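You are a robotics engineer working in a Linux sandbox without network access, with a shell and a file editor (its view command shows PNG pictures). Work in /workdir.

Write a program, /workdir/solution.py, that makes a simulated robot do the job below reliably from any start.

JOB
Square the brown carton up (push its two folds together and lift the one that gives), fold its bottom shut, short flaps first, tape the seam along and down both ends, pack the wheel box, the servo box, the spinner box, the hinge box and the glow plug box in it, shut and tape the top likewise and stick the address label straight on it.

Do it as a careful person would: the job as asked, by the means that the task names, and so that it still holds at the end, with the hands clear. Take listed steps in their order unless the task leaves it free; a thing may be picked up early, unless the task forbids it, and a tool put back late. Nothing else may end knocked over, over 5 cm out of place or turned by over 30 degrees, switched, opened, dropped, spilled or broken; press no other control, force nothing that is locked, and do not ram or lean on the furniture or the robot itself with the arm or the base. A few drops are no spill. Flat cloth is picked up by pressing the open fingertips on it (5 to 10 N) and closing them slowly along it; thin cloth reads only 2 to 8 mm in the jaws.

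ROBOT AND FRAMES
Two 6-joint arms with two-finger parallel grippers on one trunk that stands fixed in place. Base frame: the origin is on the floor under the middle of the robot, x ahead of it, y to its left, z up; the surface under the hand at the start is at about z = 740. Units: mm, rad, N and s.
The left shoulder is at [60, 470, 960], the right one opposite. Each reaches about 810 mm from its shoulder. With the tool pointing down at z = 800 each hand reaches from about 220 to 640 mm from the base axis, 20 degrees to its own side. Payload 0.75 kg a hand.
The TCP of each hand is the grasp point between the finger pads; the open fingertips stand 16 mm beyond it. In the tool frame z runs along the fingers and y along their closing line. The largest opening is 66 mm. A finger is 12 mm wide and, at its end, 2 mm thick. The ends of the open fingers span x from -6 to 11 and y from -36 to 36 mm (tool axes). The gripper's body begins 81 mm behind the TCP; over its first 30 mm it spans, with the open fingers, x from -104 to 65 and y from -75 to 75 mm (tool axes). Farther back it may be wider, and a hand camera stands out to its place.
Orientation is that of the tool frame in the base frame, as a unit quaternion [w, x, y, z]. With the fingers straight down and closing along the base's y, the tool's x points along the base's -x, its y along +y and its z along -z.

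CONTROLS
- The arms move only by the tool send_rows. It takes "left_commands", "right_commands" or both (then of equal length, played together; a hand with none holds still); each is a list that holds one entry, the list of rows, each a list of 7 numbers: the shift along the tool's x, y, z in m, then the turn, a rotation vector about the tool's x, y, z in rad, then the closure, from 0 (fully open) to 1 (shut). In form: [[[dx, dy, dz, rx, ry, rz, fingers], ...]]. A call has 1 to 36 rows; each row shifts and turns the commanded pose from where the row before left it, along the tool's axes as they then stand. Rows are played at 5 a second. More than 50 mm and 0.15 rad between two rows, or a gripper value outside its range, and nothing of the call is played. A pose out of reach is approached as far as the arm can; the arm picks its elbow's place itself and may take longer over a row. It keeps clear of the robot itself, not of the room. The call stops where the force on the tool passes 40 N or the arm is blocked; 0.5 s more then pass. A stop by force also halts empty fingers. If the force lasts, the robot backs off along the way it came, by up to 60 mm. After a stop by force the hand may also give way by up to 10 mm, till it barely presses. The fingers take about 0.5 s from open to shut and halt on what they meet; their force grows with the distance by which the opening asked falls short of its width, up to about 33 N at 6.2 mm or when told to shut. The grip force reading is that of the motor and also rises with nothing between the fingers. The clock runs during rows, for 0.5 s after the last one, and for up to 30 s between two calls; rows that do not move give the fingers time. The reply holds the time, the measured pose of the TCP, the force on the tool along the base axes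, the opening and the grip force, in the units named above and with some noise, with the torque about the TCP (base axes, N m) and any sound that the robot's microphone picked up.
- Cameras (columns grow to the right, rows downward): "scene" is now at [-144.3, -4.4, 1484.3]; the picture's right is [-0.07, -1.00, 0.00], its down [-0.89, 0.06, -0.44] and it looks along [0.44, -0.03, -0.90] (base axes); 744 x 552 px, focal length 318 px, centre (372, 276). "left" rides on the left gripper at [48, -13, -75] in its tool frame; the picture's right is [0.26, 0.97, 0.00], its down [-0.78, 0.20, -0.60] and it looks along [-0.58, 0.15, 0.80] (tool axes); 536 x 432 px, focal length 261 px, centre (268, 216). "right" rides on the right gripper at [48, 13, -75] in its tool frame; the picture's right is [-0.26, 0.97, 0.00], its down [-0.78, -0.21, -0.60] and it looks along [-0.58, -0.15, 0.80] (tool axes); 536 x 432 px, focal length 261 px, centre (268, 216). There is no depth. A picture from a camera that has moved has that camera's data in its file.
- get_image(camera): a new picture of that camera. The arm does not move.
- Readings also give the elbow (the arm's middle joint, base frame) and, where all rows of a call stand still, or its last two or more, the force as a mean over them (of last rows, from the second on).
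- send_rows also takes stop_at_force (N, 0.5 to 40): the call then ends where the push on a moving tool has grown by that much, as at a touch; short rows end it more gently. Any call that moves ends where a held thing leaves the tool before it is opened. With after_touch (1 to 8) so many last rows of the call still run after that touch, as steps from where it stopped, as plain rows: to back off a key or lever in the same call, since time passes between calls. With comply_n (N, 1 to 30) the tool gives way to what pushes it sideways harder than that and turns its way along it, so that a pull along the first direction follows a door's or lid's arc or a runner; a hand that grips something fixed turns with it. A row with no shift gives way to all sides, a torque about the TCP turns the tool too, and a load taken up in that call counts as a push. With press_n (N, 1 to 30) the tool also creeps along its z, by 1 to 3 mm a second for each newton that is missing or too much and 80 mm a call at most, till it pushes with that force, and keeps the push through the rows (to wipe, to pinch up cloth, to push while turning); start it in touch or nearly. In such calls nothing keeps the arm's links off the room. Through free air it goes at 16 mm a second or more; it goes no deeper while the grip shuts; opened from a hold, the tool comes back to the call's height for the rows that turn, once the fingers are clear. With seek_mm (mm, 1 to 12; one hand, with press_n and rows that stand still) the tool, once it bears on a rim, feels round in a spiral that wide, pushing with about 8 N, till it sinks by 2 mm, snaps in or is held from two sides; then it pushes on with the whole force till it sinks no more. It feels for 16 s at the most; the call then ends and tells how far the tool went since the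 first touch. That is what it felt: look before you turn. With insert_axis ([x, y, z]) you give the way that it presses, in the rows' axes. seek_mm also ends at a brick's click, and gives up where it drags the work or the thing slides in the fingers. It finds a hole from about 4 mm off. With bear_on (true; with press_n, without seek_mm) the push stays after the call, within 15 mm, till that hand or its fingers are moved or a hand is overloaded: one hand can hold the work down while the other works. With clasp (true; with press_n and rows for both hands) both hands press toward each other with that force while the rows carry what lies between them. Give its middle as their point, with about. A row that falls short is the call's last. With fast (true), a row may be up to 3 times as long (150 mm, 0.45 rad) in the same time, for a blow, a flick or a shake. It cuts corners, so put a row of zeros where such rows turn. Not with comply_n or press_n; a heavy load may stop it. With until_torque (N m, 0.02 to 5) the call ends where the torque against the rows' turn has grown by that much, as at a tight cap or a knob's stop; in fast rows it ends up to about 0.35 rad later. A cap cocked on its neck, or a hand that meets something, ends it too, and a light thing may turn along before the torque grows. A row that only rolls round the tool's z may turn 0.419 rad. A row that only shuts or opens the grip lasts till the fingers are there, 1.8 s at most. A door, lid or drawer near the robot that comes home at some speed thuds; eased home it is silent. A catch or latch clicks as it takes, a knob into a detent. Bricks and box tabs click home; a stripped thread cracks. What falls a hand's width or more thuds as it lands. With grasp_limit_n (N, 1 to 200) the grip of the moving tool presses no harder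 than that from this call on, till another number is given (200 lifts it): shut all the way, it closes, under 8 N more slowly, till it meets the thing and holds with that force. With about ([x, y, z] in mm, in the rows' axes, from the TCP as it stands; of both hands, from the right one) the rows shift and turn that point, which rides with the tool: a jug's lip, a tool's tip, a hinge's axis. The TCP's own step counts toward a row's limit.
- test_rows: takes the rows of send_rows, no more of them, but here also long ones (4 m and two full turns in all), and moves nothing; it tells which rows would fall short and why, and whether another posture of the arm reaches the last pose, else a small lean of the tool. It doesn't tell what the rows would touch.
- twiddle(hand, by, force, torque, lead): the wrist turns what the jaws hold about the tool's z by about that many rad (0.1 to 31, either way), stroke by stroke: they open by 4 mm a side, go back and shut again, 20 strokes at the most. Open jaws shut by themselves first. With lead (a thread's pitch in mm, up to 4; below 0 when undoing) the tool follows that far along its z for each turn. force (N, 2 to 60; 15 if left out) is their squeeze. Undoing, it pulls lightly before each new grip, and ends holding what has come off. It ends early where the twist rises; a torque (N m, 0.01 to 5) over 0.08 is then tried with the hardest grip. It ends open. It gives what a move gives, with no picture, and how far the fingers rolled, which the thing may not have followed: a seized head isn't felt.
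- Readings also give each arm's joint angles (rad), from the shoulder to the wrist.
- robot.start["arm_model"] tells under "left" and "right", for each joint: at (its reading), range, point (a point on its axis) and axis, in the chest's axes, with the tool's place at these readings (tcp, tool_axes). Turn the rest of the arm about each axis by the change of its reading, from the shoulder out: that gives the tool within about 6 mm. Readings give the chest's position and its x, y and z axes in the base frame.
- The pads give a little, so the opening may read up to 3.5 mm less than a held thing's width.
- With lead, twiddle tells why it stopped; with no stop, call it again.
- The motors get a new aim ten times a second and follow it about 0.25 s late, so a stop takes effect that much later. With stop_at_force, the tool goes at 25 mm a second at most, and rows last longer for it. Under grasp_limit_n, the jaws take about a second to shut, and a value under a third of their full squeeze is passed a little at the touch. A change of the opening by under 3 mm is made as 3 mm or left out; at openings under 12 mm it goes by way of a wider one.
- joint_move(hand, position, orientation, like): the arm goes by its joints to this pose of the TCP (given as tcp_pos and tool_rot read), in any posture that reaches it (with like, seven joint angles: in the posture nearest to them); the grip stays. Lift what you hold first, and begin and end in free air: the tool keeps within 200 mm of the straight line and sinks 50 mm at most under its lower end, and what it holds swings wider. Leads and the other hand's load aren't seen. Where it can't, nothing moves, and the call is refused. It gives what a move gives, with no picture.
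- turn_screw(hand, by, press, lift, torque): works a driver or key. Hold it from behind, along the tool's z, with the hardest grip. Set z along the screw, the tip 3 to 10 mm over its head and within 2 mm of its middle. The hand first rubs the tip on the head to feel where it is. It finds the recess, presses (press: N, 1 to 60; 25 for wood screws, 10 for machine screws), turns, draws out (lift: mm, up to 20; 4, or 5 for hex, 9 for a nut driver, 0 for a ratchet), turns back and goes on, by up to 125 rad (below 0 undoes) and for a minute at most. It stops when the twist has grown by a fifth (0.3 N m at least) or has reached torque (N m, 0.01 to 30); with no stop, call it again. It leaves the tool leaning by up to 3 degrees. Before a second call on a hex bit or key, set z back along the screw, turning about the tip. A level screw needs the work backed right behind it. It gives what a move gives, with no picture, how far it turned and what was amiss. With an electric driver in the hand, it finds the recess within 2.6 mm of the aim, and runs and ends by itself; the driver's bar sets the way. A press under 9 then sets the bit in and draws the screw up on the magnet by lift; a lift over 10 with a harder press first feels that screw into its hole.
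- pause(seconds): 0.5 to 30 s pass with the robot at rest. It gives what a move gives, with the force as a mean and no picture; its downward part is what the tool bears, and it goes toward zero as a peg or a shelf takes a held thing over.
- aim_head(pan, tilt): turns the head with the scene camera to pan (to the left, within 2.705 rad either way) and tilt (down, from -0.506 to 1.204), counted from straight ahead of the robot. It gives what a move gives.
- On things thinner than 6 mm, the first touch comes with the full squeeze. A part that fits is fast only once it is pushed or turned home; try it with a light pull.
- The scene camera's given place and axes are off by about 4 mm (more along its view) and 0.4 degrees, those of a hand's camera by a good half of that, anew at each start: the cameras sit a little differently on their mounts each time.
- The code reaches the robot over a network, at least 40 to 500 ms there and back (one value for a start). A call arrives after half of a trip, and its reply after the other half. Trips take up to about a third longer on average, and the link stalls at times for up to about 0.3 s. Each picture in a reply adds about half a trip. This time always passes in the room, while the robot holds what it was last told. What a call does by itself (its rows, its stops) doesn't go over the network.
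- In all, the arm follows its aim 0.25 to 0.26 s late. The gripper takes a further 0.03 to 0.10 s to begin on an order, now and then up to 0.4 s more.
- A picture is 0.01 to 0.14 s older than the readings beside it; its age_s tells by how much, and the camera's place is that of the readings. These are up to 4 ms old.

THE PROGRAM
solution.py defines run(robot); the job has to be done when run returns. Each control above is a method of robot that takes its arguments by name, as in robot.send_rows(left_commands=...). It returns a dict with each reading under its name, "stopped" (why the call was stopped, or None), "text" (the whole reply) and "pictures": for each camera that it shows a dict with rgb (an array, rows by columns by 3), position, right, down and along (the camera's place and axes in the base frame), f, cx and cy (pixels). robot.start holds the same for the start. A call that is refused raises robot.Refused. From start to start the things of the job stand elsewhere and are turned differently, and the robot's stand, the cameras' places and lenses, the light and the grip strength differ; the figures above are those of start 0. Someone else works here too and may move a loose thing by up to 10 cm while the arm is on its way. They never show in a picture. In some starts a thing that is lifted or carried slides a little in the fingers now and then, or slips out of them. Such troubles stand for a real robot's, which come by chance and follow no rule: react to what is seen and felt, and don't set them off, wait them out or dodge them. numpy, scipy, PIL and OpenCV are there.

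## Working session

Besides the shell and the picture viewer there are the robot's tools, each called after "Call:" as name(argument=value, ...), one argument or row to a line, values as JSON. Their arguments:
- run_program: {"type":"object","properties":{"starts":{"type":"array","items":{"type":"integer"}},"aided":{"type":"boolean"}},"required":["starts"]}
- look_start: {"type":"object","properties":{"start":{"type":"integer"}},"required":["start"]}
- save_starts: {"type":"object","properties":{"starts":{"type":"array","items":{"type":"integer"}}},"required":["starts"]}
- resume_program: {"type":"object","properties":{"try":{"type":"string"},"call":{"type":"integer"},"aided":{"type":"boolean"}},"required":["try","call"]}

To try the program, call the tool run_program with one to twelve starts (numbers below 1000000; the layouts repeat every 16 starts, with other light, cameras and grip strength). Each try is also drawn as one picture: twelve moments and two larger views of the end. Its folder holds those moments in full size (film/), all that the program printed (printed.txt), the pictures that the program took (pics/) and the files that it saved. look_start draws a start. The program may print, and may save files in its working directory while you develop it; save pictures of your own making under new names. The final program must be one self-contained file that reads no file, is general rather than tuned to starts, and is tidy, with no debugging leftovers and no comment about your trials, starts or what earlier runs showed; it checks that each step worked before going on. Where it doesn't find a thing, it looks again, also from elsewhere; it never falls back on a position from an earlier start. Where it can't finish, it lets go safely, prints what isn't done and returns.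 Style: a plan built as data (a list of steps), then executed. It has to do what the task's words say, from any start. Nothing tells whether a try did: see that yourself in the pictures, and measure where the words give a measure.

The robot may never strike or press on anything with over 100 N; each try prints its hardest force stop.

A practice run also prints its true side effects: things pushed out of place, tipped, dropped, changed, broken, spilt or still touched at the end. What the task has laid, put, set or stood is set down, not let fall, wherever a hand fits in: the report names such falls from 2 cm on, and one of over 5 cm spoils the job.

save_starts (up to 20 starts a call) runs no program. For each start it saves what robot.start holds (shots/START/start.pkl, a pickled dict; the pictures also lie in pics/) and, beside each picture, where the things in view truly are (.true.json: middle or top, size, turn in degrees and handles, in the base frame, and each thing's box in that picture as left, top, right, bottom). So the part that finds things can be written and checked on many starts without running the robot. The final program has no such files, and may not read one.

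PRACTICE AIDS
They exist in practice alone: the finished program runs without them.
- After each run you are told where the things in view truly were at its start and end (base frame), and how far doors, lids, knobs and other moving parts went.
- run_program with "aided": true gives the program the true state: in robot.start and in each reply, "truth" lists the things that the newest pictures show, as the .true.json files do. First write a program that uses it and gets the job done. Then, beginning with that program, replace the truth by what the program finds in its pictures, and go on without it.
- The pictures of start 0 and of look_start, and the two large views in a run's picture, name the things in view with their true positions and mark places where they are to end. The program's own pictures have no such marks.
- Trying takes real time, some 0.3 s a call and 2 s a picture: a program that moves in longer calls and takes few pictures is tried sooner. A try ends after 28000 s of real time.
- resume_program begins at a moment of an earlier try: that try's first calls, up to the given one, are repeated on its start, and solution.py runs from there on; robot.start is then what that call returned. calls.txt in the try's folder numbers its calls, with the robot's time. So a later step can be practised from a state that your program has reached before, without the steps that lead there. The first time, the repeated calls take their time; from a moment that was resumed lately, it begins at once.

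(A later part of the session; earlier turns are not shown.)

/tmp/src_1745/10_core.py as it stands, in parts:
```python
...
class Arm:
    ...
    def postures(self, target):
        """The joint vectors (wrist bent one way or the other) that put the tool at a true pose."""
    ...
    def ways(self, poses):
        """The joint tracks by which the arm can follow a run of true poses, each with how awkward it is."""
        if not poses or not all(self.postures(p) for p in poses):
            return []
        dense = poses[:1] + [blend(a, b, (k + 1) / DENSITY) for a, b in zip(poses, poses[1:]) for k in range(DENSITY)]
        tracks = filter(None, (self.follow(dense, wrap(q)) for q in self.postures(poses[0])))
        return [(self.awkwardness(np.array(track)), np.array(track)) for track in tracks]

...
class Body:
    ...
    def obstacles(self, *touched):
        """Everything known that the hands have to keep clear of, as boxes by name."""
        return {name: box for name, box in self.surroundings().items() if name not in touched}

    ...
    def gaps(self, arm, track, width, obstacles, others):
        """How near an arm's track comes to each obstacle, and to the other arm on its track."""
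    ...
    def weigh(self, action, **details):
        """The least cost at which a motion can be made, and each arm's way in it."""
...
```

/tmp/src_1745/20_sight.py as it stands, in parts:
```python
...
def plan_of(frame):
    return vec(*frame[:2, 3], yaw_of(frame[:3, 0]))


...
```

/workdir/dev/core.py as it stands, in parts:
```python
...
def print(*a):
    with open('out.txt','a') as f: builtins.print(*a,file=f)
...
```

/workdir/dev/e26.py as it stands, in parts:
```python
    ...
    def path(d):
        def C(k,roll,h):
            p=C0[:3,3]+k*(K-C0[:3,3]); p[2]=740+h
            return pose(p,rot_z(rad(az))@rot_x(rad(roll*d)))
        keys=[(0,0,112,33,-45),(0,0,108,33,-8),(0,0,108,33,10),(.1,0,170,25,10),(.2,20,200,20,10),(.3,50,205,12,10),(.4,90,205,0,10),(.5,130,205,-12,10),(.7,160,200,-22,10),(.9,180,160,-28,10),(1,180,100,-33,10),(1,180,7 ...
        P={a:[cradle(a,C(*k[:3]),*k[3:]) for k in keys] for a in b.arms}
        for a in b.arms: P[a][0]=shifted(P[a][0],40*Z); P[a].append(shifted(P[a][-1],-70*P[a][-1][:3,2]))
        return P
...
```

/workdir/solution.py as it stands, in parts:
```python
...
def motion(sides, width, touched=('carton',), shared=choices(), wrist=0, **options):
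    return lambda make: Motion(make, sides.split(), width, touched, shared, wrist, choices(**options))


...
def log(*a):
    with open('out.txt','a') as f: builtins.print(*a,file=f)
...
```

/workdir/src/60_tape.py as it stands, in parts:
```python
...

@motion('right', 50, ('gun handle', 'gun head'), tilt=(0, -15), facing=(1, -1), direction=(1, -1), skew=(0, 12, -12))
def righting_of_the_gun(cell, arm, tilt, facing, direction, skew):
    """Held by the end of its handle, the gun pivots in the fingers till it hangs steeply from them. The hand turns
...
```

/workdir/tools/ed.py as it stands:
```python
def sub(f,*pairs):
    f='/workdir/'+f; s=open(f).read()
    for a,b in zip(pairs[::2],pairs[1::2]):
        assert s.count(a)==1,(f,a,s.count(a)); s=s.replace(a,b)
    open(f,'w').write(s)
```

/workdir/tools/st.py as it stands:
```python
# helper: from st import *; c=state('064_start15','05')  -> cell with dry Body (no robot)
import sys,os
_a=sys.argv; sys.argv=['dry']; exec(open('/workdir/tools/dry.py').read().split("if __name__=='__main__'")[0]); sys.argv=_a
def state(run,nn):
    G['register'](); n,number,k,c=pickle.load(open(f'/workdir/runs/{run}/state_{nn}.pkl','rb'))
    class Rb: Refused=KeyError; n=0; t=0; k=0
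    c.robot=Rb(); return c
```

```bash
cd /workdir; grep -n "^==\|CHECK\|TROUBLE\|carton \|way " runs/134_start214/out.txt | cut -c1-170 | sed -n '/== 6/,/== 8/p'; ls runs/134_start206/ | grep state; cat > /tmp/t2.py <<'E'
import sys,time; sys.path.insert(0,'/workdir/tools')
from st import *
c=state('134_start206','10')
globals().update(G)
a=c.right; print(plan_of(c.gun_place), c.gun.round(2), a.held, plan_of(c.mat), plan_of(c.label))
print(c.weigh(righting_of_the_gun)[0])
for _,o in righting_of_the_gun.options:
    run=righting_of_the_gun.make(c,a,**o); W=a.ways(run)
    bad=[i for i,p in enumerate(run) if not a.postures(p)]
    k=next((k for k in range(1,len(run)+1) if not a.ways(run[:k])),None)
    print(list(o.values()),'unreach',bad,'breaks',k,[({k:round(v) for k,v in c.gaps(a,t,50,c.obstacles('gun handle','gun head'),[c.left.aim]).items() if v<0}) for w,t in W])
E
python3 /tmp/t2.py
```

```text
122:== 6 fold the long bottom flaps (call 120, 231s, cpu 24)
123:   way long_fold l {'facing': 1, 'tilt': 3, 'lean': 0} cost 2.1 slack 0.65 q5 0.38 q3 1.30 {}
124:   way long_fold r {'facing': -1, 'tilt': 3, 'lean': 0} cost 2.5 slack 0.92 q5 0.41 q3 1.95 {}
133:   carton bottom up [395. -80.] az 146 corner 85 [45. 93. 55. 96.] sup 0.81
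134:== 7 take the tape gun for the bottom (call 129, 263s, cpu 25)
136:   way work_with_the_gun r {'tilt': 44, 'roll': 9, 'swivel': 10} cost 15.6 slack 0.25 q5 0.36 q3 0.78 {}
147:== 8 tape the bottom (call 140, 290s, cpu 27)
state_01.pkl
state_02.pkl
state_03.pkl
state_04.pkl
state_05.pkl
state_06.pkl
state_07.pkl
state_08.pkl
state_09.pkl
state_10.pkl
state_11.pkl
[ 469.1 -488.6    0. ] [[   0.9   -0.4    0.   339.1]
 [   0.4    0.9    0.  -680.2]
 [   0.     0.     1.   769. ]
 [   0.     0.     0.     1. ]] None [512.5 -36.3   0. ] [ 652.9 -304.1   -0.1]
inf
[0, 1, 1, 0] unreach [] breaks 9 []
[0, 1, 1, 12] unreach [] breaks None [{'side table': -45}]
[0, 1, -1, 0] unreach [] breaks 9 []
[0, -1, 1, 0] unreach [] breaks None [{'side table': -46}]
[-15, 1, 1, 0] unreach [] breaks 9 []
[0, 1, 1, -12] unreach [] breaks 8 []
[0, 1, -1, 12] unreach [] breaks None [{'side table': -45}]
[0, -1, 1, 12] unreach [] breaks None [{'side table': -46}]
[0, -1, -1, 0] unreach [] breaks None [{'side table': -46}]
[-15, 1, 1, 12] unreach [] breaks None [{'side table': -38}]
[-15, 1, -1, 0] unreach [] breaks 9 []
[-15, -1, 1, 0] unreach [] breaks None [{'side table': -40}]
[0, 1, -1, -12] unreach [] breaks 8 []
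[0, -1, 1, -12] unreach [] breaks None [{'side table': -46}]
[0, -1, -1, 12] unreach [] breaks None [{'side table': -46}]
[-15, 1, 1, -12] unreach [] breaks 8 []
[-15, 1, -1, 12] unreach [] breaks None [{'side table': -38}]
[-15, -1, 1, 12] unreach [] breaks None [{'side table': -40}]
[-15, -1, -1, 0] unreach [] breaks None [{'side table': -40}]
[0, -1, -1, -12] unreach [] breaks None [{'side table': -46}]
[-15, 1, -1, -12] unreach [] breaks 8 []
[-15, -1, 1, -12] unreach [] breaks None [{'side table': -40}]
[-15, -1, -1, 12] unreach [] breaks None [{'side table': -40}]
[-15, -1, -1, -12] unreach [] breaks None [{'side table': -40}]
```

View /workdir/runs/134_start206/v045s.png

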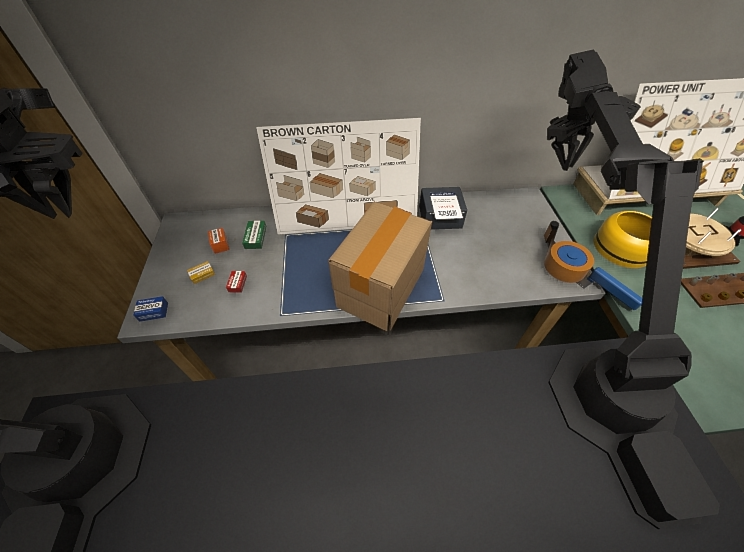

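```bash
cd /workdir; grep -l "CHECK FAILED fold the long" runs/1[0-3]*/out.txt; python3 - <<'E'
exec(open('/workdir/tools/ed.py').read())
sub('src/60_tape.py',
"""@motion('right', 50, ('gun handle', 'gun head'), tilt=(0, -15), facing=(1, -1), direction=(1, -1), skew=(0, 12, -12))
""","""@motion('right', 50, ('gun handle', 'gun head', 'side table'), tilt=(0, -15), facing=(1, -1), direction=(1, -1),
        skew=(0, 12, -12))
""")
E
python3 /tmp/t2.py | sed -n 5,6p; awk 'length>120{print FILENAME": "FNR}' src/*.py; (cd tools; timeout 100 python3 dry.py 12 0 2>&1 | tail -4); python3 tools/build.py final; python3 -m pyflakes solution.py 2>&1 | head; grep -c "log(" solution.py; cp -r src /tmp/src_1830
```

```text
6.925098632745215
[0, 1, 1, 0] unreach [] breaks 9 []
21    way work_with_the_gun r {tilt: 37, roll: 0, swivel: 10} cost 17.8 slack 0.24 q5 0.27 q3 1.06 {own stand: 7}
25    joint_move right
27    joint_move right
   sim 705s cpu 16s
python3.13: No module named pyflakes
0
```

Call:
run_program(
  starts=[221,222,223,224,225,226,227,228,229,230,231,232],
)

```text
start 221: the program ran to its end; ended at 748 s after 326 calls; force stops 0; side effects: none; picture: runs/135_start221/film.png
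truly, at the start (base frame, mm): brown carton middle [420.0, -10.0, 742.0], turned -90.0 degrees; wheel box middle [444.0, 395.0, 753.0], turned 22.0 degrees; brown carton inside top [375.0, -10.0, 818.0], turned -90.0 degrees; servo box middle [499.0, 232.0, 755.0], turned 60.0 degrees; spinner box middle [543.0, 343.0, 760.0], turned -84.0 degrees; hinge box middle [404.0, 263.0, 750.0], turned -158.0 degrees; glow plug box middle [286.0, 374.0, 751.0], turned 120.0 degrees; address label middle [555.0, -375.0, 815.0], turned -90.0 degrees; brown carton front bottom flap middle [331.0, -10.0, 742.0], turned to 0.0 degrees (shut 90.0, open 0.0); brown carton back bottom flap middle [331.0, -160.0, 751.0], turned to 0.0 degrees (shut 90.0, open 0.0); brown carton left bottom flap middle [335.0, 25.0, 748.0], turned to 0.0 degrees (shut 90.0, open 0.0); brown carton back wall middle [420.0, -160.0, 751.0], turned to 178.0 degrees (shut 90.0, open 0.0); brown carton left wall middle [420.0, 25.0, 748.0], turned to 2.0 degrees (shut 90.0, open 0.0); brown carton front top flap middle [509.0, -10.0, 742.0], turned to 0.0 degrees (shut 90.0, open 0.0); brown carton left top flap middle [505.0, 25.0, 748.0], turned to 0.0 degrees (shut 90.0, open 0.0); brown carton back top flap middle [509.0, -160.0, 751.0], turned to 0.0 degrees (shut 90.0, open 0.0)
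truly, at the end (base frame, mm): glow plug box middle [451.0, -101.0, 758.0], turned 50.0 degrees; address label middle [372.0, -117.0, 845.0], turned 52.0 degrees; blue tape gun middle [455.0, -523.0, 769.0], turned 5.0 degrees; brown carton back top flap middle [366.0, -122.0, 843.0], turned to 90.3 degrees (shut 90.0, open 0.0); brown carton right top flap middle [447.0, -137.0, 836.0], turned to 94.0 degrees (shut 90.0, open 0.0); brown carton back wall middle [343.0, -152.0, 792.0], turned to 91.2 degrees (shut 90.0, open 0.0); label feeder middle [581.0, -375.0, 777.0], turned -90.0 degrees; brown carton right wall middle [477.0, -160.0, 792.0], turned to 88.8 degrees (shut 90.0, open 0.0); brown carton front top flap middle [412.0, -60.0, 843.0], turned to 90.4 degrees (shut 90.0, open 0.0)
truly, parts that move: brown carton front bottom flap turns from 90 (shut) to 0 (open) degrees: 0 at the start, -1.4 to 90.5 on the way, 90.1 at the end; brown carton back bottom flap turns from 90 (shut) to 0 (open) degrees: 0 at the start, -5.8 to 90.4 on the way, 90.1 at the end; brown carton left bottom flap turns from 90 (shut) to 0 (open) degrees: 0 at the start, 0 to 154.9 on the way, 89.9 at the end; brown carton back wall turns from 90 (shut) to 0 (open) degrees: 178 at the start, 45.4 to 178 on the way, 91.2 at the end; brown carton left wall turns from 90 (shut) to 0 (open) degrees: 2 at the start, 2 to 134.6 on the way, 88.8 at the end; brown carton front top flap turns from 90 (shut) to 0 (open) degrees: 0 at the start, -43.9 to 90.5 on the way, 90.4 at the end; brown carton left top flap turns from 90 (shut) to 0 (open) degrees: 0 at the start, -0.3 to 149.2 on the way, 91.4 at the end; brown carton back top flap turns from 90 (shut) to 0 (open) degrees: 0 at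 the start, -43.9 to 90.6 on the way, 90.3 at the end

start 222: the program ran to its end; ended at 836 s after 343 calls; force stops 0; side effects: none; picture: runs/135_start222/film.png
truly, at the start (base frame, mm): brown carton middle [450.0, 114.0, 742.0], turned -76.0 degrees; wheel box middle [656.0, 260.0, 753.0], turned -4.0 degrees; brown carton inside top [406.0, 103.0, 818.0], turned -76.0 degrees; servo box middle [417.0, 490.0, 755.0], turned -84.0 degrees; spinner box middle [635.0, 359.0, 760.0], turned -164.0 degrees; hinge box middle [527.0, 392.0, 750.0], turned 118.0 degrees; glow plug box middle [485.0, 292.0, 751.0], turned -8.0 degrees; address label middle [654.0, -303.0, 815.0], turned -93.0 degrees; brown carton back bottom flap middle [400.0, -54.0, 751.0], turned to 0.0 degrees (shut 90.0, open 0.0); brown carton front bottom flap middle [363.0, 92.0, 742.0], turned to 0.0 degrees (shut 90.0, open 0.0); brown carton left bottom flap middle [359.0, 127.0, 748.0], turned to 0.0 degrees (shut 90.0, open 0.0); brown carton back wall middle [486.0, -32.0, 751.0], turned to 178.0 degrees (shut 90.0, open 0.0); brown carton left wall middle [441.0, 148.0, 748.0], turned to 2.0 degrees (shut 90.0, open 0.0); brown carton left top flap middle [523.0, 168.0, 748.0], turned to 0.0 degrees (shut 90.0, open 0.0); brown carton front top flap middle [536.0, 135.0, 742.0], turned to 0.0 degrees (shut 90.0, open 0.0); brown carton back top flap middle [572.0, -10.0, 751.0], turned to 0.0 degrees (shut 90.0, open 0.0)
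truly, at the end (base frame, mm): glow plug box middle [503.0, -101.0, 758.0], turned -125.0 degrees; address label middle [414.0, -121.0, 845.0], turned 55.0 degrees; brown carton back top flap middle [415.0, -126.0, 843.0], turned to 90.1 degrees (shut 90.0, open 0.0); brown carton back wall middle [393.0, -157.0, 792.0], turned to 92.3 degrees (shut 90.0, open 0.0); blue tape gun middle [561.0, -477.0, 769.0], turned 1.0 degrees; brown carton right top flap middle [494.0, -137.0, 837.0], turned to 92.8 degrees (shut 90.0, open 0.0); brown carton right wall middle [526.0, -158.0, 792.0], turned to 87.7 degrees (shut 90.0, open 0.0); brown carton left top flap middle [376.0, -49.0, 839.0], turned to 90.5 degrees (shut 90.0, open 0.0)
truly, parts that move: brown carton back bottom flap turns from 90 (shut) to 0 (open) degrees: 0 at the start, -6.8 to 90.4 on the way, 90.1 at the end; brown carton front bottom flap turns from 90 (shut) to 0 (open) degrees: 0 at the start, 0 to 90.4 on the way, 90.1 at the end; brown carton left bottom flap turns from 90 (shut) to 0 (open) degrees: 0 at the start, 0 to 155.5 on the way, 89.9 at the end; brown carton back wall turns from 90 (shut) to 0 (open) degrees: 178 at the start, 45.4 to 178 on the way, 92.3 at the end; brown carton left wall turns from 90 (shut) to 0 (open) degrees: 2 at the start, 2 to 134.6 on the way, 87.7 at the end; brown carton left top flap turns from 90 (shut) to 0 (open) degrees: 0 at the start, -6.9 to 149.1 on the way, 90.5 at the end; brown carton front top flap turns from 90 (shut) to 0 (open) degrees: 0 at the start, -46.7 to 90.3 on the way, 90.3 at the end; brown carton back top flap turns from 90 (shut) to 0 (open) degrees: 0 at the start, -43.8 to 90.4 on the way, 90.1 at the end

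start 223: the program ran to its end; ended at 779 s after 352 calls; force stops 0; side effects: none; picture: runs/135_start223/film.png
truly, at the start (base frame, mm): brown carton middle [470.0, 90.0, 742.0], turned -90.0 degrees; wheel box middle [593.0, 424.0, 753.0], turned 84.0 degrees; servo box middle [423.0, 299.0, 755.0], turned -132.0 degrees; spinner box middle [333.0, 334.0, 760.0], turned -58.0 degrees; hinge box middle [342.0, 470.0, 750.0], turned 83.0 degrees; glow plug box middle [435.0, 464.0, 751.0], turned 82.0 degrees; address label middle [605.0, -275.0, 815.0], turned -90.0 degrees; brown carton back bottom flap middle [381.0, -60.0, 751.0], turned to 0.0 degrees (shut 90.0, open 0.0); brown carton front bottom flap middle [381.0, 90.0, 742.0], turned to 0.0 degrees (shut 90.0, open 0.0); brown carton left bottom flap middle [385.0, 125.0, 748.0], turned to 0.0 degrees (shut 90.0, open 0.0); brown carton back wall middle [470.0, -60.0, 751.0], turned to 178.0 degrees (shut 90.0, open 0.0); brown carton left wall middle [470.0, 125.0, 748.0], turned to 2.0 degrees (shut 90.0, open 0.0); brown carton back top flap middle [559.0, -60.0, 751.0], turned to 0.0 degrees (shut 90.0, open 0.0); brown carton front top flap middle [559.0, 90.0, 742.0], turned to 0.0 degrees (shut 90.0, open 0.0); brown carton left top flap middle [555.0, 125.0, 748.0], turned to 0.0 degrees (shut 90.0, open 0.0); carton leaflet middle [677.0, 35.0, 885.0], turned -90.0 degrees
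truly, at the end (base frame, mm): brown carton middle [418.0, -14.0, 792.0], turned -37.0 degrees; glow plug box middle [444.0, -87.0, 758.0], turned -128.0 degrees; address label middle [354.0, -103.0, 845.0], turned 54.0 degrees; blue tape gun middle [502.0, -423.0, 769.0], turned 5.0 degrees; brown carton back top flap middle [352.0, -109.0, 843.0], turned to 90.2 degrees (shut 90.0, open 0.0); brown carton right top flap middle [432.0, -122.0, 837.0], turned to 93.6 degrees (shut 90.0, open 0.0); brown carton back wall middle [329.0, -139.0, 792.0], turned to 91.5 degrees (shut 90.0, open 0.0); brown carton right wall middle [463.0, -144.0, 792.0], turned to 88.5 degrees (shut 90.0, open 0.0); brown carton front top flap middle [395.0, -45.0, 843.0], turned to 90.3 degrees (shut 90.0, open 0.0)
truly, parts that move: brown carton back bottom flap turns from 90 (shut) to 0 (open) degrees: 0 at the start, -5.8 to 90.4 on the way, 90 at the end; brown carton front bottom flap turns from 90 (shut) to 0 (open) degrees: 0 at the start, -1.4 to 90.4 on the way, 90 at the end; brown carton left bottom flap turns from 90 (shut) to 0 (open) degrees: 0 at the start, 0 to 153.7 on the way, 89.9 at the end; brown carton back wall turns from 90 (shut) to 0 (open) degrees: 178 at the start, 47.2 to 178 on the way, 91.5 at the end; brown carton left wall turns from 90 (shut) to 0 (open) degrees: 2 at the start, 2 to 132.8 on the way, 88.5 at the end; brown carton back top flap turns from 90 (shut) to 0 (open) degrees: 0 at the start, -45 to 90.5 on the way, 90.2 at the end; brown carton front top flap turns from 90 (shut) to 0 (open) degrees: 0 at the start, -43.4 to 90.4 on the way, 90.3 at the end; brown carton left top flap turns from 90 (shut) to 0 (open) degrees: 0 at the start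, -0.3 to 149.1 on the way, 90.6 at the end

start 224: the program ran to its end; ended at 873 s after 370 calls; force stops 1, the hardest at 42 N; side effects: none; picture: runs/135_start224/film.png
truly, at the start (base frame, mm): brown carton middle [302.0, -146.0, 742.0], turned -88.0 degrees; wheel box middle [402.0, 163.0, 753.0], turned -169.0 degrees; brown carton inside top [258.0, -148.0, 818.0], turned -88.0 degrees; servo box middle [503.0, 120.0, 755.0], turned 91.0 degrees; spinner box middle [289.0, 248.0, 760.0], turned 21.0 degrees; hinge box middle [450.0, 313.0, 750.0], turned 109.0 degrees; glow plug box middle [306.0, 113.0, 751.0], turned -99.0 degrees; address label middle [481.0, -459.0, 815.0], turned -98.0 degrees; brown carton left wall middle [301.0, -111.0, 748.0], turned to 2.0 degrees (shut 90.0, open 0.0); brown carton left top flap middle [386.0, -109.0, 748.0], turned to 0.0 degrees (shut 90.0, open 0.0); brown carton front top flap middle [391.0, -143.0, 742.0], turned to 0.0 degrees (shut 90.0, open 0.0); carton leaflet middle [577.0, -165.0, 885.0], turned -90.0 degrees; brown carton left bottom flap middle [216.0, -114.0, 748.0], turned to 0.0 degrees (shut 90.0, open 0.0); brown carton front bottom flap middle [213.0, -149.0, 742.0], turned to 0.0 degrees (shut 90.0, open 0.0); brown carton back wall middle [307.0, -296.0, 751.0], turned to 178.0 degrees (shut 90.0, open 0.0); brown carton back top flap middle [396.0, -293.0, 751.0], turned to 0.0 degrees (shut 90.0, open 0.0)
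truly, at the end (base frame, mm): glow plug box middle [418.0, -93.0, 758.0], turned 52.0 degrees; address label middle [330.0, -115.0, 845.0], turned 52.0 degrees; label feeder middle [508.0, -463.0, 777.0], turned -97.0 degrees; brown carton back top flap middle [329.0, -122.0, 843.0], turned to 90.2 degrees (shut 90.0, open 0.0); brown carton right top flap middle [408.0, -136.0, 837.0], turned to 93.4 degrees (shut 90.0, open 0.0); brown carton back wall middle [305.0, -152.0, 792.0], turned to 92.3 degrees (shut 90.0, open 0.0); blue tape gun middle [405.0, -649.0, 769.0], turned 12.0 degrees; brown carton right wall middle [439.0, -158.0, 792.0], turned to 87.7 degrees (shut 90.0, open 0.0); carton leaflet middle [582.0, -165.0, 885.0], turned -90.0 degrees; brown carton front top flap middle [371.0, -57.0, 843.0], turned to 90.3 degrees (shut 90.0, open 0.0); brown carton left top flap middle [293.0, -43.0, 839.0], turned to 90.5 degrees (shut 90.0, open 0.0)
truly, parts that move: brown carton left wall turns from 90 (shut) to 0 (open) degrees: 2 at the start, 2 to 135 on the way, 87.7 at the end; brown carton left top flap turns from 90 (shut) to 0 (open) degrees: 0 at the start, -0.9 to 149.1 on the way, 90.5 at the end; brown carton front top flap turns from 90 (shut) to 0 (open) degrees: 0 at the start, -43.2 to 90.4 on the way, 90.3 at the end; brown carton left bottom flap turns from 90 (shut) to 0 (open) degrees: 0 at the start, 0 to 150.8 on the way, 89.9 at the end; brown carton front bottom flap turns from 90 (shut) to 0 (open) degrees: 0 at the start, -1.4 to 90.4 on the way, 90 at the end; brown carton back wall turns from 90 (shut) to 0 (open) degrees: 178 at the start, 45 to 178 on the way, 92.3 at the end; brown carton back top flap turns from 90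 (shut) to 0 (open) degrees: 0 at the start, -44.3 to 90.4 on the way, 90.2 at the end; brown carton back bottom flap turns from 90 (shut) to 0 (open) degrees: 0 at the start, -1.7 to 90.4 on the way, 90 at the end

start 225: the program ran to its end; ended at 801 s after 370 calls; force stops 0; side effects: none; picture: runs/135_start225/film.png
truly, at the start (base frame, mm): brown carton middle [390.0, -51.0, 742.0], turned -84.0 degrees; wheel box middle [320.0, 283.0, 753.0], turned -15.0 degrees; brown carton inside top [345.0, -56.0, 818.0], turned -84.0 degrees; servo box middle [311.0, 160.0, 755.0], turned -8.0 degrees; spinner box middle [396.0, 377.0, 760.0], turned -131.0 degrees; hinge box middle [571.0, 258.0, 750.0], turned -97.0 degrees; glow plug box middle [588.0, 356.0, 751.0], turned 1.0 degrees; address label middle [580.0, -358.0, 815.0], turned -95.0 degrees; brown carton left bottom flap middle [301.0, -25.0, 748.0], turned to 0.0 degrees (shut 90.0, open 0.0); brown carton front bottom flap middle [301.0, -60.0, 742.0], turned to 0.0 degrees (shut 90.0, open 0.0); brown carton left wall middle [386.0, -16.0, 748.0], turned to 2.0 degrees (shut 90.0, open 0.0); brown carton back bottom flap middle [318.0, -209.0, 751.0], turned to 0.0 degrees (shut 90.0, open 0.0); brown carton back wall middle [406.0, -200.0, 751.0], turned to 178.0 degrees (shut 90.0, open 0.0); brown carton left top flap middle [470.0, -6.0, 748.0], turned to 0.0 degrees (shut 90.0, open 0.0); brown carton front top flap middle [478.0, -41.0, 742.0], turned to 0.0 degrees (shut 90.0, open 0.0); carton leaflet middle [627.0, -65.0, 885.0], turned -90.0 degrees
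truly, at the end (base frame, mm): glow plug box middle [447.0, -103.0, 758.0], turned 47.0 degrees; address label middle [357.0, -119.0, 845.0], turned 51.0 degrees; blue tape gun middle [471.0, -544.0, 769.0], turned 10.0 degrees; brown carton back top flap middle [356.0, -124.0, 843.0], turned to 90.2 degrees (shut 90.0, open 0.0); brown carton right top flap middle [434.0, -141.0, 837.0], turned to 93.9 degrees (shut 90.0, open 0.0); brown carton back wall middle [332.0, -153.0, 792.0], turned to 92.5 degrees (shut 90.0, open 0.0); brown carton right wall middle [464.0, -164.0, 792.0], turned to 87.5 degrees (shut 90.0, open 0.0); label feeder middle [606.0, -360.0, 777.0], turned -95.0 degrees; brown carton front top flap middle [401.0, -61.0, 843.0], turned to 90.3 degrees (shut 90.0, open 0.0); brown carton left top flap middle [323.0, -44.0, 839.0], turned to 90.5 degrees (shut 90.0, open 0.0)
truly, parts that move: brown carton left bottom flap turns from 90 (shut) to 0 (open) degrees: 0 at the start, 0 to 154.8 on the way, 89.9 at the end; brown carton front bottom flap turns from 90 (shut) to 0 (open) degrees: 0 at the start, -1.4 to 90.4 on the way, 90.1 at the end; brown carton left wall turns from 90 (shut) to 0 (open) degrees: 2 at the start, 2 to 135 on the way, 87.5 at the end; brown carton back bottom flap turns from 90 (shut) to 0 (open) degrees: 0 at the start, -1.4 to 90.4 on the way, 90.1 at the end; brown carton back wall turns from 90 (shut) to 0 (open) degrees: 178 at the start, 45 to 178 on the way, 92.5 at the end; brown carton left top flap turns from 90 (shut) to 0 (open) degrees: 0 at the start, -1 to 149.1 on the way, 90.5 at the end; brown carton front top flap turns from 90 (shut) to 0 (open) degrees: 0 at the start, -43.6 to 90.4 on the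 way, 90.3 at the end; brown carton back top flap turns from 90 (shut) to 0 (open) degrees: 0 at the start, -44.4 to 90.4 on the way, 90.2 at the end

start 226: the program ran to its end; ended at 918 s after 353 calls; force stops 0; side effects: none; picture: runs/135_start226/film.png
truly, at the start (base frame, mm): brown carton middle [420.0, -10.0, 742.0], turned -90.0 degrees; wheel box middle [407.0, 209.0, 753.0], turned 68.0 degrees; brown carton inside top [375.0, -10.0, 818.0], turned -90.0 degrees; servo box middle [318.0, 365.0, 755.0], turned -176.0 degrees; spinner box middle [278.0, 212.0, 760.0], turned 89.0 degrees; hinge box middle [498.0, 342.0, 750.0], turned -34.0 degrees; glow plug box middle [283.0, 283.0, 751.0], turned 179.0 degrees; address label middle [555.0, -375.0, 815.0], turned -90.0 degrees; brown carton front bottom flap middle [331.0, -10.0, 742.0], turned to 0.0 degrees (shut 90.0, open 0.0); brown carton left bottom flap middle [335.0, 25.0, 748.0], turned to 0.0 degrees (shut 90.0, open 0.0); brown carton back bottom flap middle [331.0, -160.0, 751.0], turned to 0.0 degrees (shut 90.0, open 0.0); brown carton left wall middle [420.0, 25.0, 748.0], turned to 2.0 degrees (shut 90.0, open 0.0); brown carton back wall middle [420.0, -160.0, 751.0], turned to 178.0 degrees (shut 90.0, open 0.0); brown carton left top flap middle [505.0, 25.0, 748.0], turned to 0.0 degrees (shut 90.0, open 0.0); brown carton front top flap middle [509.0, -10.0, 742.0], turned to 0.0 degrees (shut 90.0, open 0.0); brown carton back top flap middle [509.0, -160.0, 751.0], turned to 0.0 degrees (shut 90.0, open 0.0)
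truly, at the end (base frame, mm): glow plug box middle [441.0, -95.0, 758.0], turned 48.0 degrees; address label middle [358.0, -113.0, 845.0], turned 53.0 degrees; blue tape gun middle [457.0, -518.0, 769.0], turned 4.0 degrees; brown carton back top flap middle [354.0, -119.0, 843.0], turned to 90.2 degrees (shut 90.0, open 0.0); brown carton right top flap middle [432.0, -132.0, 836.0], turned to 95.0 degrees (shut 90.0, open 0.0); brown carton back wall middle [331.0, -149.0, 792.0], turned to 92.5 degrees (shut 90.0, open 0.0); label feeder middle [581.0, -375.0, 777.0], turned -90.0 degrees; brown carton right wall middle [463.0, -154.0, 792.0], turned to 87.5 degrees (shut 90.0, open 0.0); brown carton front top flap middle [396.0, -54.0, 843.0], turned to 90.3 degrees (shut 90.0, open 0.0)
truly, parts that move: brown carton front bottom flap turns from 90 (shut) to 0 (open) degrees: 0 at the start, -1.4 to 90.4 on the way, 90.1 at the end; brown carton left bottom flap turns from 90 (shut) to 0 (open) degrees: 0 at the start, 0 to 154.8 on the way, 89.9 at the end; brown carton back bottom flap turns from 90 (shut) to 0 (open) degrees: 0 at the start, -2.8 to 90.4 on the way, 90.1 at the end; brown carton left wall turns from 90 (shut) to 0 (open) degrees: 2 at the start, 2 to 135 on the way, 87.5 at the end; brown carton back wall turns from 90 (shut) to 0 (open) degrees: 178 at the start, 45 to 178 on the way, 92.5 at the end; brown carton left top flap turns from 90 (shut) to 0 (open) degrees: 0 at the start, -0.3 to 149.1 on the way, 90.6 at the end; brown carton front top flap turns from 90 (shut) to 0 (open) degrees: 0 at the start, -44.3 to 90.4 on the way, 90.3 at the end; brown carton back top flap turns from 90 (shut) to 0 (open) degrees: 0 at the start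, -45.1 to 90.4 on the way, 90.2 at the end

start 227: the program ran to its end; ended at 820 s after 342 calls; force stops 0; side effects: none; picture: runs/135_start227/film.png
truly, at the start (base frame, mm): brown carton middle [470.0, 40.0, 742.0], turned -90.0 degrees; wheel box middle [616.0, 362.0, 753.0], turned 79.0 degrees; brown carton inside top [425.0, 40.0, 818.0], turned -90.0 degrees; servo box middle [493.0, 215.0, 755.0], turned 139.0 degrees; spinner box middle [625.0, 265.0, 760.0], turned 112.0 degrees; hinge box middle [492.0, 381.0, 750.0], turned 158.0 degrees; glow plug box middle [406.0, 411.0, 751.0], turned 104.0 degrees; address label middle [605.0, -325.0, 815.0], turned -90.0 degrees; brown carton back bottom flap middle [381.0, -110.0, 751.0], turned to 0.0 degrees (shut 90.0, open 0.0); brown carton front bottom flap middle [381.0, 40.0, 742.0], turned to 0.0 degrees (shut 90.0, open 0.0); brown carton back wall middle [470.0, -110.0, 751.0], turned to 178.0 degrees (shut 90.0, open 0.0); brown carton left bottom flap middle [385.0, 75.0, 748.0], turned to 0.0 degrees (shut 90.0, open 0.0); brown carton left wall middle [470.0, 75.0, 748.0], turned to 2.0 degrees (shut 90.0, open 0.0); brown carton back top flap middle [559.0, -110.0, 751.0], turned to 0.0 degrees (shut 90.0, open 0.0); brown carton left top flap middle [555.0, 75.0, 748.0], turned to 0.0 degrees (shut 90.0, open 0.0); brown carton front top flap middle [559.0, 40.0, 742.0], turned to 0.0 degrees (shut 90.0, open 0.0)
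truly, at the end (base frame, mm): brown carton middle [431.0, -23.0, 792.0], turned -37.0 degrees; glow plug box middle [454.0, -90.0, 758.0], turned -130.0 degrees; address label middle [366.0, -111.0, 845.0], turned 53.0 degrees; blue tape gun middle [504.0, -475.0, 769.0], turned 3.0 degrees; brown carton back top flap middle [366.0, -118.0, 843.0], turned to 90.2 degrees (shut 90.0, open 0.0); brown carton right top flap middle [445.0, -131.0, 837.0], turned to 92.9 degrees (shut 90.0, open 0.0); brown carton back wall middle [343.0, -148.0, 792.0], turned to 92.0 degrees (shut 90.0, open 0.0); brown carton right wall middle [476.0, -153.0, 792.0], turned to 88.0 degrees (shut 90.0, open 0.0); label feeder middle [631.0, -325.0, 777.0], turned -90.0 degrees; brown carton front top flap middle [408.0, -53.0, 843.0], turned to 90.3 degrees (shut 90.0, open 0.0); brown carton left top flap middle [329.0, -40.0, 839.0], turned to 90.5 degrees (shut 90.0, open 0.0)
truly, parts that move: brown carton back bottom flap turns from 90 (shut) to 0 (open) degrees: 0 at the start, -5.7 to 90.4 on the way, 90.1 at the end; brown carton front bottom flap turns from 90 (shut) to 0 (open) degrees: 0 at the start, -1.4 to 90.4 on the way, 90 at the end; brown carton back wall turns from 90 (shut) to 0 (open) degrees: 178 at the start, 47.5 to 178 on the way, 92 at the end; brown carton left bottom flap turns from 90 (shut) to 0 (open) degrees: 0 at the start, 0 to 154.5 on the way, 89.9 at the end; brown carton left wall turns from 90 (shut) to 0 (open) degrees: 2 at the start, 2 to 132.5 on the way, 88 at the end; brown carton back top flap turns from 90 (shut) to 0 (open) degrees: 0 at the start, -45.1 to 90.4 on the way, 90.2 at the end; brown carton left top flap turns from 90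 (shut) to 0 (open) degrees: 0 at the start, -1.2 to 149.1 on the way, 90.5 at the end; brown carton front top flap turns from 90 (shut) to 0 (open) degrees: 0 at the start, -44.4 to 90.4 on the way, 90.3 at the end

start 228: the program ran to its end; ended at 855 s after 379 calls; force stops 0; side effects: none; picture: runs/135_start228/film.png
truly, at the start (base frame, mm): brown carton middle [433.0, -78.0, 742.0], turned -78.0 degrees; wheel box middle [517.0, 237.0, 753.0], turned -26.0 degrees; brown carton inside top [389.0, -87.0, 818.0], turned -78.0 degrees; servo box middle [351.0, 334.0, 755.0], turned -36.0 degrees; spinner box middle [432.0, 138.0, 760.0], turned -70.0 degrees; hinge box middle [639.0, 247.0, 750.0], turned 92.0 degrees; glow plug box middle [549.0, 136.0, 751.0], turned 101.0 degrees; address label middle [528.0, -418.0, 815.0], turned -77.0 degrees; brown carton left bottom flap middle [342.0, -61.0, 748.0], turned to 0.0 degrees (shut 90.0, open 0.0); brown carton left wall middle [426.0, -43.0, 748.0], turned to 2.0 degrees (shut 90.0, open 0.0); brown carton front bottom flap middle [346.0, -96.0, 742.0], turned to 0.0 degrees (shut 90.0, open 0.0); brown carton left top flap middle [509.0, -26.0, 748.0], turned to 0.0 degrees (shut 90.0, open 0.0); brown carton back bottom flap middle [376.0, -243.0, 751.0], turned to 0.0 degrees (shut 90.0, open 0.0); brown carton front top flap middle [520.0, -60.0, 742.0], turned to 0.0 degrees (shut 90.0, open 0.0); brown carton back wall middle [463.0, -225.0, 751.0], turned to 178.0 degrees (shut 90.0, open 0.0); carton leaflet middle [677.0, -115.0, 885.0], turned -90.0 degrees
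truly, at the end (base frame, mm): glow plug box middle [453.0, -96.0, 758.0], turned -127.0 degrees; address label middle [362.0, -116.0, 845.0], turned 55.0 degrees; label feeder middle [553.0, -412.0, 777.0], turned -77.0 degrees; brown carton back top flap middle [362.0, -121.0, 843.0], turned to 90.3 degrees (shut 90.0, open 0.0); brown carton back wall middle [339.0, -152.0, 792.0], turned to 91.6 degrees (shut 90.0, open 0.0); brown carton right top flap middle [442.0, -133.0, 836.0], turned to 94.8 degrees (shut 90.0, open 0.0); brown carton right wall middle [473.0, -155.0, 792.0], turned to 88.4 degrees (shut 90.0, open 0.0); brown carton front top flap middle [404.0, -57.0, 843.0], turned to 90.3 degrees (shut 90.0, open 0.0); blue tape gun middle [566.0, -593.0, 769.0], turned 4.0 degrees; brown carton left top flap middle [324.0, -45.0, 839.0], turned to 90.6 degrees (shut 90.0, open 0.0)
truly, parts that move: brown carton left bottom flap turns from 90 (shut) to 0 (open) degrees: 0 at the start, 0 to 156.4 on the way, 90 at the end; brown carton left wall turns from 90 (shut) to 0 (open) degrees: 2 at the start, 2 to 135 on the way, 88.4 at the end; brown carton front bottom flap turns from 90 (shut) to 0 (open) degrees: 0 at the start, -0.6 to 90.5 on the way, 90.1 at the end; brown carton left top flap turns from 90 (shut) to 0 (open) degrees: 0 at the start, -0.4 to 147.6 on the way, 90.6 at the end; brown carton back bottom flap turns from 90 (shut) to 0 (open) degrees: 0 at the start, -0.8 to 90.5 on the way, 90.1 at the end; brown carton front top flap turns from 90 (shut) to 0 (open) degrees: 0 at the start, -43.4 to 90.4 on the way, 90.3 at the end; brown carton back wall turns from 90 (shut) to 0 (open) degrees: 178 at the start, 45 to 178 on the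 way, 91.6 at the end; brown carton back top flap turns from 90 (shut) to 0 (open) degrees: 0 at the start, -44.6 to 90.5 on the way, 90.3 at the end

start 229: the program ran to its end; ended at 891 s after 358 calls; force stops 0; side effects: none; picture: runs/135_start229/film.png
truly, at the start (base frame, mm): brown carton middle [363.0, -101.0, 742.0], turned -84.0 degrees; wheel box middle [461.0, 102.0, 753.0], turned -90.0 degrees; brown carton inside top [318.0, -105.0, 818.0], turned -84.0 degrees; servo box middle [334.0, 187.0, 755.0], turned 63.0 degrees; spinner box middle [586.0, 213.0, 760.0], turned 110.0 degrees; hinge box middle [451.0, 233.0, 750.0], turned 142.0 degrees; glow plug box middle [338.0, 284.0, 751.0], turned 50.0 degrees; address label middle [497.0, -424.0, 815.0], turned -90.0 degrees; brown carton left bottom flap middle [275.0, -75.0, 748.0], turned to 0.0 degrees (shut 90.0, open 0.0); brown carton left wall middle [359.0, -66.0, 748.0], turned to 2.0 degrees (shut 90.0, open 0.0); brown carton front bottom flap middle [274.0, -110.0, 742.0], turned to 0.0 degrees (shut 90.0, open 0.0); brown carton back wall middle [378.0, -250.0, 751.0], turned to 178.0 degrees (shut 90.0, open 0.0); brown carton back bottom flap middle [290.0, -259.0, 751.0], turned to 0.0 degrees (shut 90.0, open 0.0); brown carton left top flap middle [444.0, -57.0, 748.0], turned to 0.0 degrees (shut 90.0, open 0.0); brown carton front top flap middle [451.0, -91.0, 742.0], turned to 0.0 degrees (shut 90.0, open 0.0); brown carton back top flap middle [467.0, -240.0, 751.0], turned to 0.0 degrees (shut 90.0, open 0.0)
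truly, at the end (base frame, mm): glow plug box middle [448.0, -96.0, 758.0], turned -129.0 degrees; address label middle [362.0, -117.0, 845.0], turned 52.0 degrees; label feeder middle [522.0, -424.0, 777.0], turned -90.0 degrees; brown carton back top flap middle [359.0, -121.0, 843.0], turned to 90.3 degrees (shut 90.0, open 0.0); blue tape gun middle [443.0, -607.0, 769.0], turned 6.0 degrees; brown carton right top flap middle [439.0, -135.0, 836.0], turned to 94.1 degrees (shut 90.0, open 0.0); brown carton back wall middle [335.0, -151.0, 792.0], turned to 91.3 degrees (shut 90.0, open 0.0); brown carton right wall middle [469.0, -158.0, 792.0], turned to 88.7 degrees (shut 90.0, open 0.0); brown carton front top flap middle [404.0, -58.0, 843.0], turned to 90.4 degrees (shut 90.0, open 0.0); brown carton left top flap middle [323.0, -43.0, 838.0], turned to 91.2 degrees (shut 90.0, open 0.0)
truly, parts that move: brown carton left bottom flap turns from 90 (shut) to 0 (open) degrees: 0 at the start, 0 to 155.1 on the way, 89.9 at the end; brown carton left wall turns from 90 (shut) to 0 (open) degrees: 2 at the start, 2 to 135 on the way, 88.7 at the end; brown carton front bottom flap turns from 90 (shut) to 0 (open) degrees: 0 at the start, -1 to 90.5 on the way, 90 at the end; brown carton back wall turns from 90 (shut) to 0 (open) degrees: 178 at the start, 45 to 178 on the way, 91.3 at the end; brown carton back bottom flap turns from 90 (shut) to 0 (open) degrees: 0 at the start, -1.6 to 90.5 on the way, 90.1 at the end; brown carton left top flap turns from 90 (shut) to 0 (open) degrees: 0 at the start, -0.8 to 149.2 on the way, 91.2 at the end; brown carton front top flap turns from 90 (shut) to 0 (open) degrees: 0 at the start, -44.7 to 90.4 on the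 way, 90.4 at the end; brown carton back top flap turns from 90 (shut) to 0 (open) degrees: 0 at the start, -44.6 to 90.5 on the way, 90.3 at the end

start 230: the program ran to its end; ended at 886 s after 398 calls; force stops 0; side effects: none; picture: runs/135_start230/film.png
truly, at the start (base frame, mm): brown carton middle [406.0, -128.0, 742.0], turned -71.0 degrees; wheel box middle [417.0, 308.0, 753.0], turned -128.0 degrees; brown carton inside top [364.0, -142.0, 818.0], turned -71.0 degrees; servo box middle [466.0, 155.0, 755.0], turned -146.0 degrees; spinner box middle [543.0, 48.0, 760.0], turned -139.0 degrees; hinge box middle [659.0, 113.0, 750.0], turned 92.0 degrees; glow plug box middle [432.0, 55.0, 751.0], turned 72.0 degrees; address label middle [646.0, -467.0, 815.0], turned -93.0 degrees; brown carton front bottom flap middle [322.0, -157.0, 742.0], turned to 0.0 degrees (shut 90.0, open 0.0); brown carton left bottom flap middle [314.0, -123.0, 748.0], turned to 0.0 degrees (shut 90.0, open 0.0); brown carton back bottom flap middle [372.0, -298.0, 751.0], turned to 0.0 degrees (shut 90.0, open 0.0); brown carton left wall middle [394.0, -95.0, 748.0], turned to 2.0 degrees (shut 90.0, open 0.0); brown carton back wall middle [456.0, -269.0, 751.0], turned to 178.0 degrees (shut 90.0, open 0.0); brown carton front top flap middle [490.0, -98.0, 742.0], turned to 0.0 degrees (shut 90.0, open 0.0); brown carton left top flap middle [475.0, -66.0, 748.0], turned to 0.0 degrees (shut 90.0, open 0.0); brown carton back top flap middle [539.0, -240.0, 751.0], turned to 0.0 degrees (shut 90.0, open 0.0)
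truly, at the end (base frame, mm): glow plug box middle [452.0, -98.0, 758.0], turned -128.0 degrees; address label middle [363.0, -114.0, 845.0], turned 54.0 degrees; brown carton back top flap middle [364.0, -122.0, 843.0], turned to 90.3 degrees (shut 90.0, open 0.0); brown carton back wall middle [341.0, -152.0, 792.0], turned to 92.5 degrees (shut 90.0, open 0.0); brown carton right top flap middle [443.0, -134.0, 836.0], turned to 95.2 degrees (shut 90.0, open 0.0); brown carton right wall middle [474.0, -155.0, 792.0], turned to 87.5 degrees (shut 90.0, open 0.0); brown carton front top flap middle [404.0, -56.0, 843.0], turned to 90.3 degrees (shut 90.0, open 0.0); brown carton left top flap middle [326.0, -44.0, 839.0], turned to 90.7 degrees (shut 90.0, open 0.0)
truly, parts that move: brown carton front bottom flap turns from 90 (shut) to 0 (open) degrees: 0 at the start, 0 to 90.4 on the way, 90 at the end; brown carton left bottom flap turns from 90 (shut) to 0 (open) degrees: 0 at the start, 0 to 155.9 on the way, 89.9 at the end; brown carton back bottom flap turns from 90 (shut) to 0 (open) degrees: 0 at the start, -2.4 to 90.4 on the way, 90 at the end; brown carton left wall turns from 90 (shut) to 0 (open) degrees: 2 at the start, 2 to 135 on the way, 87.5 at the end; brown carton back wall turns from 90 (shut) to 0 (open) degrees: 178 at the start, 45 to 178 on the way, 92.5 at the end; brown carton front top flap turns from 90 (shut) to 0 (open) degrees: 0 at the start, -43.3 to 90.4 on the way, 90.3 at the end; brown carton left top flap turns from 90 (shut) to 0 (open) degrees: 0 at the start, -0.3 to 149.3 on the way, 90.7 at the end; brown carton back top flap turns from 90 (shut) to 0 (open) degrees: 0 at the start, -43.6 to 90.5 on the way, 90.3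 at the end

start 231: the program ran to its end; ended at 701 s after 324 calls; force stops 0; side effects: none; picture: runs/135_start231/film.png
truly, at the start (base frame, mm): brown carton middle [420.0, 40.0, 742.0], turned -90.0 degrees; wheel box middle [530.0, 240.0, 753.0], turned 9.0 degrees; brown carton inside top [375.0, 40.0, 818.0], turned -90.0 degrees; servo box middle [312.0, 287.0, 755.0], turned -175.0 degrees; spinner box middle [565.0, 348.0, 760.0], turned -172.0 degrees; hinge box middle [464.0, 398.0, 750.0], turned -10.0 degrees; glow plug box middle [349.0, 394.0, 751.0], turned -132.0 degrees; address label middle [555.0, -325.0, 815.0], turned -90.0 degrees; brown carton back bottom flap middle [331.0, -110.0, 751.0], turned to 0.0 degrees (shut 90.0, open 0.0); brown carton front bottom flap middle [331.0, 40.0, 742.0], turned to 0.0 degrees (shut 90.0, open 0.0); brown carton back wall middle [420.0, -110.0, 751.0], turned to 178.0 degrees (shut 90.0, open 0.0); brown carton left bottom flap middle [335.0, 75.0, 748.0], turned to 0.0 degrees (shut 90.0, open 0.0); brown carton left wall middle [420.0, 75.0, 748.0], turned to 2.0 degrees (shut 90.0, open 0.0); brown carton back top flap middle [509.0, -110.0, 751.0], turned to 0.0 degrees (shut 90.0, open 0.0); brown carton left top flap middle [505.0, 75.0, 748.0], turned to 0.0 degrees (shut 90.0, open 0.0); brown carton front top flap middle [509.0, 40.0, 742.0], turned to 0.0 degrees (shut 90.0, open 0.0)
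truly, at the end (base frame, mm): glow plug box middle [452.0, -92.0, 758.0], turned 52.0 degrees; address label middle [367.0, -113.0, 845.0], turned 53.0 degrees; blue tape gun middle [460.0, -470.0, 769.0], turned 5.0 degrees; brown carton back top flap middle [364.0, -118.0, 843.0], turned to 90.2 degrees (shut 90.0, open 0.0); brown carton right top flap middle [443.0, -131.0, 837.0], turned to 93.9 degrees (shut 90.0, open 0.0); brown carton back wall middle [341.0, -148.0, 792.0], turned to 92.4 degrees (shut 90.0, open 0.0); label feeder middle [581.0, -325.0, 777.0], turned -90.0 degrees; brown carton right wall middle [474.0, -153.0, 792.0], turned to 87.6 degrees (shut 90.0, open 0.0); brown carton front top flap middle [406.0, -53.0, 843.0], turned to 90.3 degrees (shut 90.0, open 0.0); brown carton left top flap middle [327.0, -40.0, 839.0], turned to 90.5 degrees (shut 90.0, open 0.0)
truly, parts that move: brown carton back bottom flap turns from 90 (shut) to 0 (open) degrees: 0 at the start, -1.5 to 90.3 on the way, 90 at the end; brown carton front bottom flap turns from 90 (shut) to 0 (open) degrees: 0 at the start, -1.4 to 90.4 on the way, 90 at the end; brown carton back wall turns from 90 (shut) to 0 (open) degrees: 178 at the start, 47.9 to 178 on the way, 92.4 at the end; brown carton left bottom flap turns from 90 (shut) to 0 (open) degrees: 0 at the start, 0 to 153.1 on the way, 89.9 at the end; brown carton left wall turns from 90 (shut) to 0 (open) degrees: 2 at the start, 2 to 132.1 on the way, 87.6 at the end; brown carton back top flap turns from 90 (shut) to 0 (open) degrees: 0 at the start, -44 to 90.4 on the way, 90.2 at the end; brown carton left top flap turns from 90 (shut) to 0 (open) degrees: 0 at the start, -1.5 to 149 on the way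, 90.5 at the end; brown carton front top flap turns from 90 (shut) to 0 (open) degrees: 0 at the start, -44.2 to 90.4 on the way, 90.3 at the end

start 232: the program ran to its end; ended at 777 s after 353 calls; force stops 0; side effects: none; picture: runs/135_start232/film.png
truly, at the start (base frame, mm): brown carton middle [355.0, 26.0, 742.0], turned -74.0 degrees; wheel box middle [488.0, 238.0, 753.0], turned -33.0 degrees; brown carton inside top [312.0, 13.0, 818.0], turned -74.0 degrees; servo box middle [343.0, 237.0, 755.0], turned 139.0 degrees; spinner box middle [595.0, 265.0, 760.0], turned 92.0 degrees; hinge box middle [504.0, 377.0, 750.0], turned 44.0 degrees; glow plug box middle [312.0, 368.0, 751.0], turned 53.0 degrees; address label middle [477.0, -309.0, 815.0], turned -92.0 degrees; brown carton back wall middle [397.0, -118.0, 751.0], turned to 178.0 degrees (shut 90.0, open 0.0); brown carton left wall middle [345.0, 60.0, 748.0], turned to 2.0 degrees (shut 90.0, open 0.0); brown carton back bottom flap middle [311.0, -143.0, 751.0], turned to 0.0 degrees (shut 90.0, open 0.0); brown carton front bottom flap middle [269.0, 1.0, 742.0], turned to 0.0 degrees (shut 90.0, open 0.0); brown carton left bottom flap middle [263.0, 36.0, 748.0], turned to 0.0 degrees (shut 90.0, open 0.0); brown carton back top flap middle [482.0, -93.0, 751.0], turned to 0.0 degrees (shut 90.0, open 0.0); brown carton front top flap middle [440.0, 51.0, 742.0], turned to 0.0 degrees (shut 90.0, open 0.0); brown carton left top flap middle [426.0, 83.0, 748.0], turned to 0.0 degrees (shut 90.0, open 0.0)
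truly, at the end (base frame, mm): glow plug box middle [456.0, -103.0, 758.0], turned -129.0 degrees; address label middle [367.0, -122.0, 845.0], turned 54.0 degrees; label feeder middle [503.0, -310.0, 777.0], turned -92.0 degrees; blue tape gun middle [510.0, -505.0, 769.0], turned 8.0 degrees; brown carton back top flap middle [365.0, -128.0, 843.0], turned to 90.3 degrees (shut 90.0, open 0.0); brown carton right top flap middle [445.0, -142.0, 836.0], turned to 94.2 degrees (shut 90.0, open 0.0); brown carton back wall middle [341.0, -158.0, 792.0], turned to 91.2 degrees (shut 90.0, open 0.0); brown carton right wall middle [476.0, -165.0, 792.0], turned to 88.8 degrees (shut 90.0, open 0.0); brown carton front top flap middle [410.0, -65.0, 843.0], turned to 90.4 degrees (shut 90.0, open 0.0); brown carton left top flap middle [329.0, -51.0, 838.0], turned to 91.3 degrees (shut 90.0, open 0.0)
truly, parts that move: brown carton back wall turns from 90 (shut) to 0 (open) degrees: 178 at the start, 45.2 to 178 on the way, 91.2 at the end; brown carton left wall turns from 90 (shut) to 0 (open) degrees: 2 at the start, 2 to 134.8 on the way, 88.8 at the end; brown carton back bottom flap turns from 90 (shut) to 0 (open) degrees: 0 at the start, -4.9 to 90.4 on the way, 90 at the end; brown carton front bottom flap turns from 90 (shut) to 0 (open) degrees: 0 at the start, -0.4 to 90.4 on the way, 90.1 at the end; brown carton left bottom flap turns from 90 (shut) to 0 (open) degrees: 0 at the start, 0 to 152.3 on the way, 89.9 at the end; brown carton back top flap turns from 90 (shut) to 0 (open) degrees: 0 at the start, -44.4 to 90.5 on the way, 90.3 at the end; brown carton front top flap turns from 90 (shut) to 0 (open) degrees: 0 at the start, -43.6 to 90.4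 on the way, 90.4 at the end; brown carton left top flap turns from 90 (shut) to 0 (open) degrees: 0 at the start, -0.8 to 149.1 on the way, 91.3 at the end
```

```bash
cd /workdir; for s in 221 222 223 224 225 226 227 228 229 230 231 232; do echo "$s: $(cat runs/135_start$s/printed.txt | tr '\n' ' ' | cut -c1-250)"; cmp runs/135_start$s/solution.py solution.py; done; ls runs/135_start224/film; grep -n -i "stop\|left the tool\|thud" runs/135_start2*/calls.txt | cut -c1-220 | head -20; python3 - <<'E'
from PIL import Image
import glob
for f in sorted(glob.glob('/workdir/runs/135_start224/film/*'))[-3:]: print(f, Image.open(f).size)
print(Image.open('/workdir/runs/135_start224/film.png').size)
E
```

```text
221: 
222: 
223: 
224: 
225: 
226: 
227: 
228: 
229: 
230: 
231: 
232: 
00_0s.png
01_79s.png
02_201s.png
03_354s.png
04_473s.png
05_560s.png
06_625s.png
07_704s.png
08_769s.png
09_807s.png
10_837s.png
11_873s.png
/workdir/runs/135_start224/film/09_807s.png (640, 400)
/workdir/runs/135_start224/film/10_837s.png (640, 400)
/workdir/runs/135_start224/film/11_873s.png (640, 400)
(1280, 1000)
```

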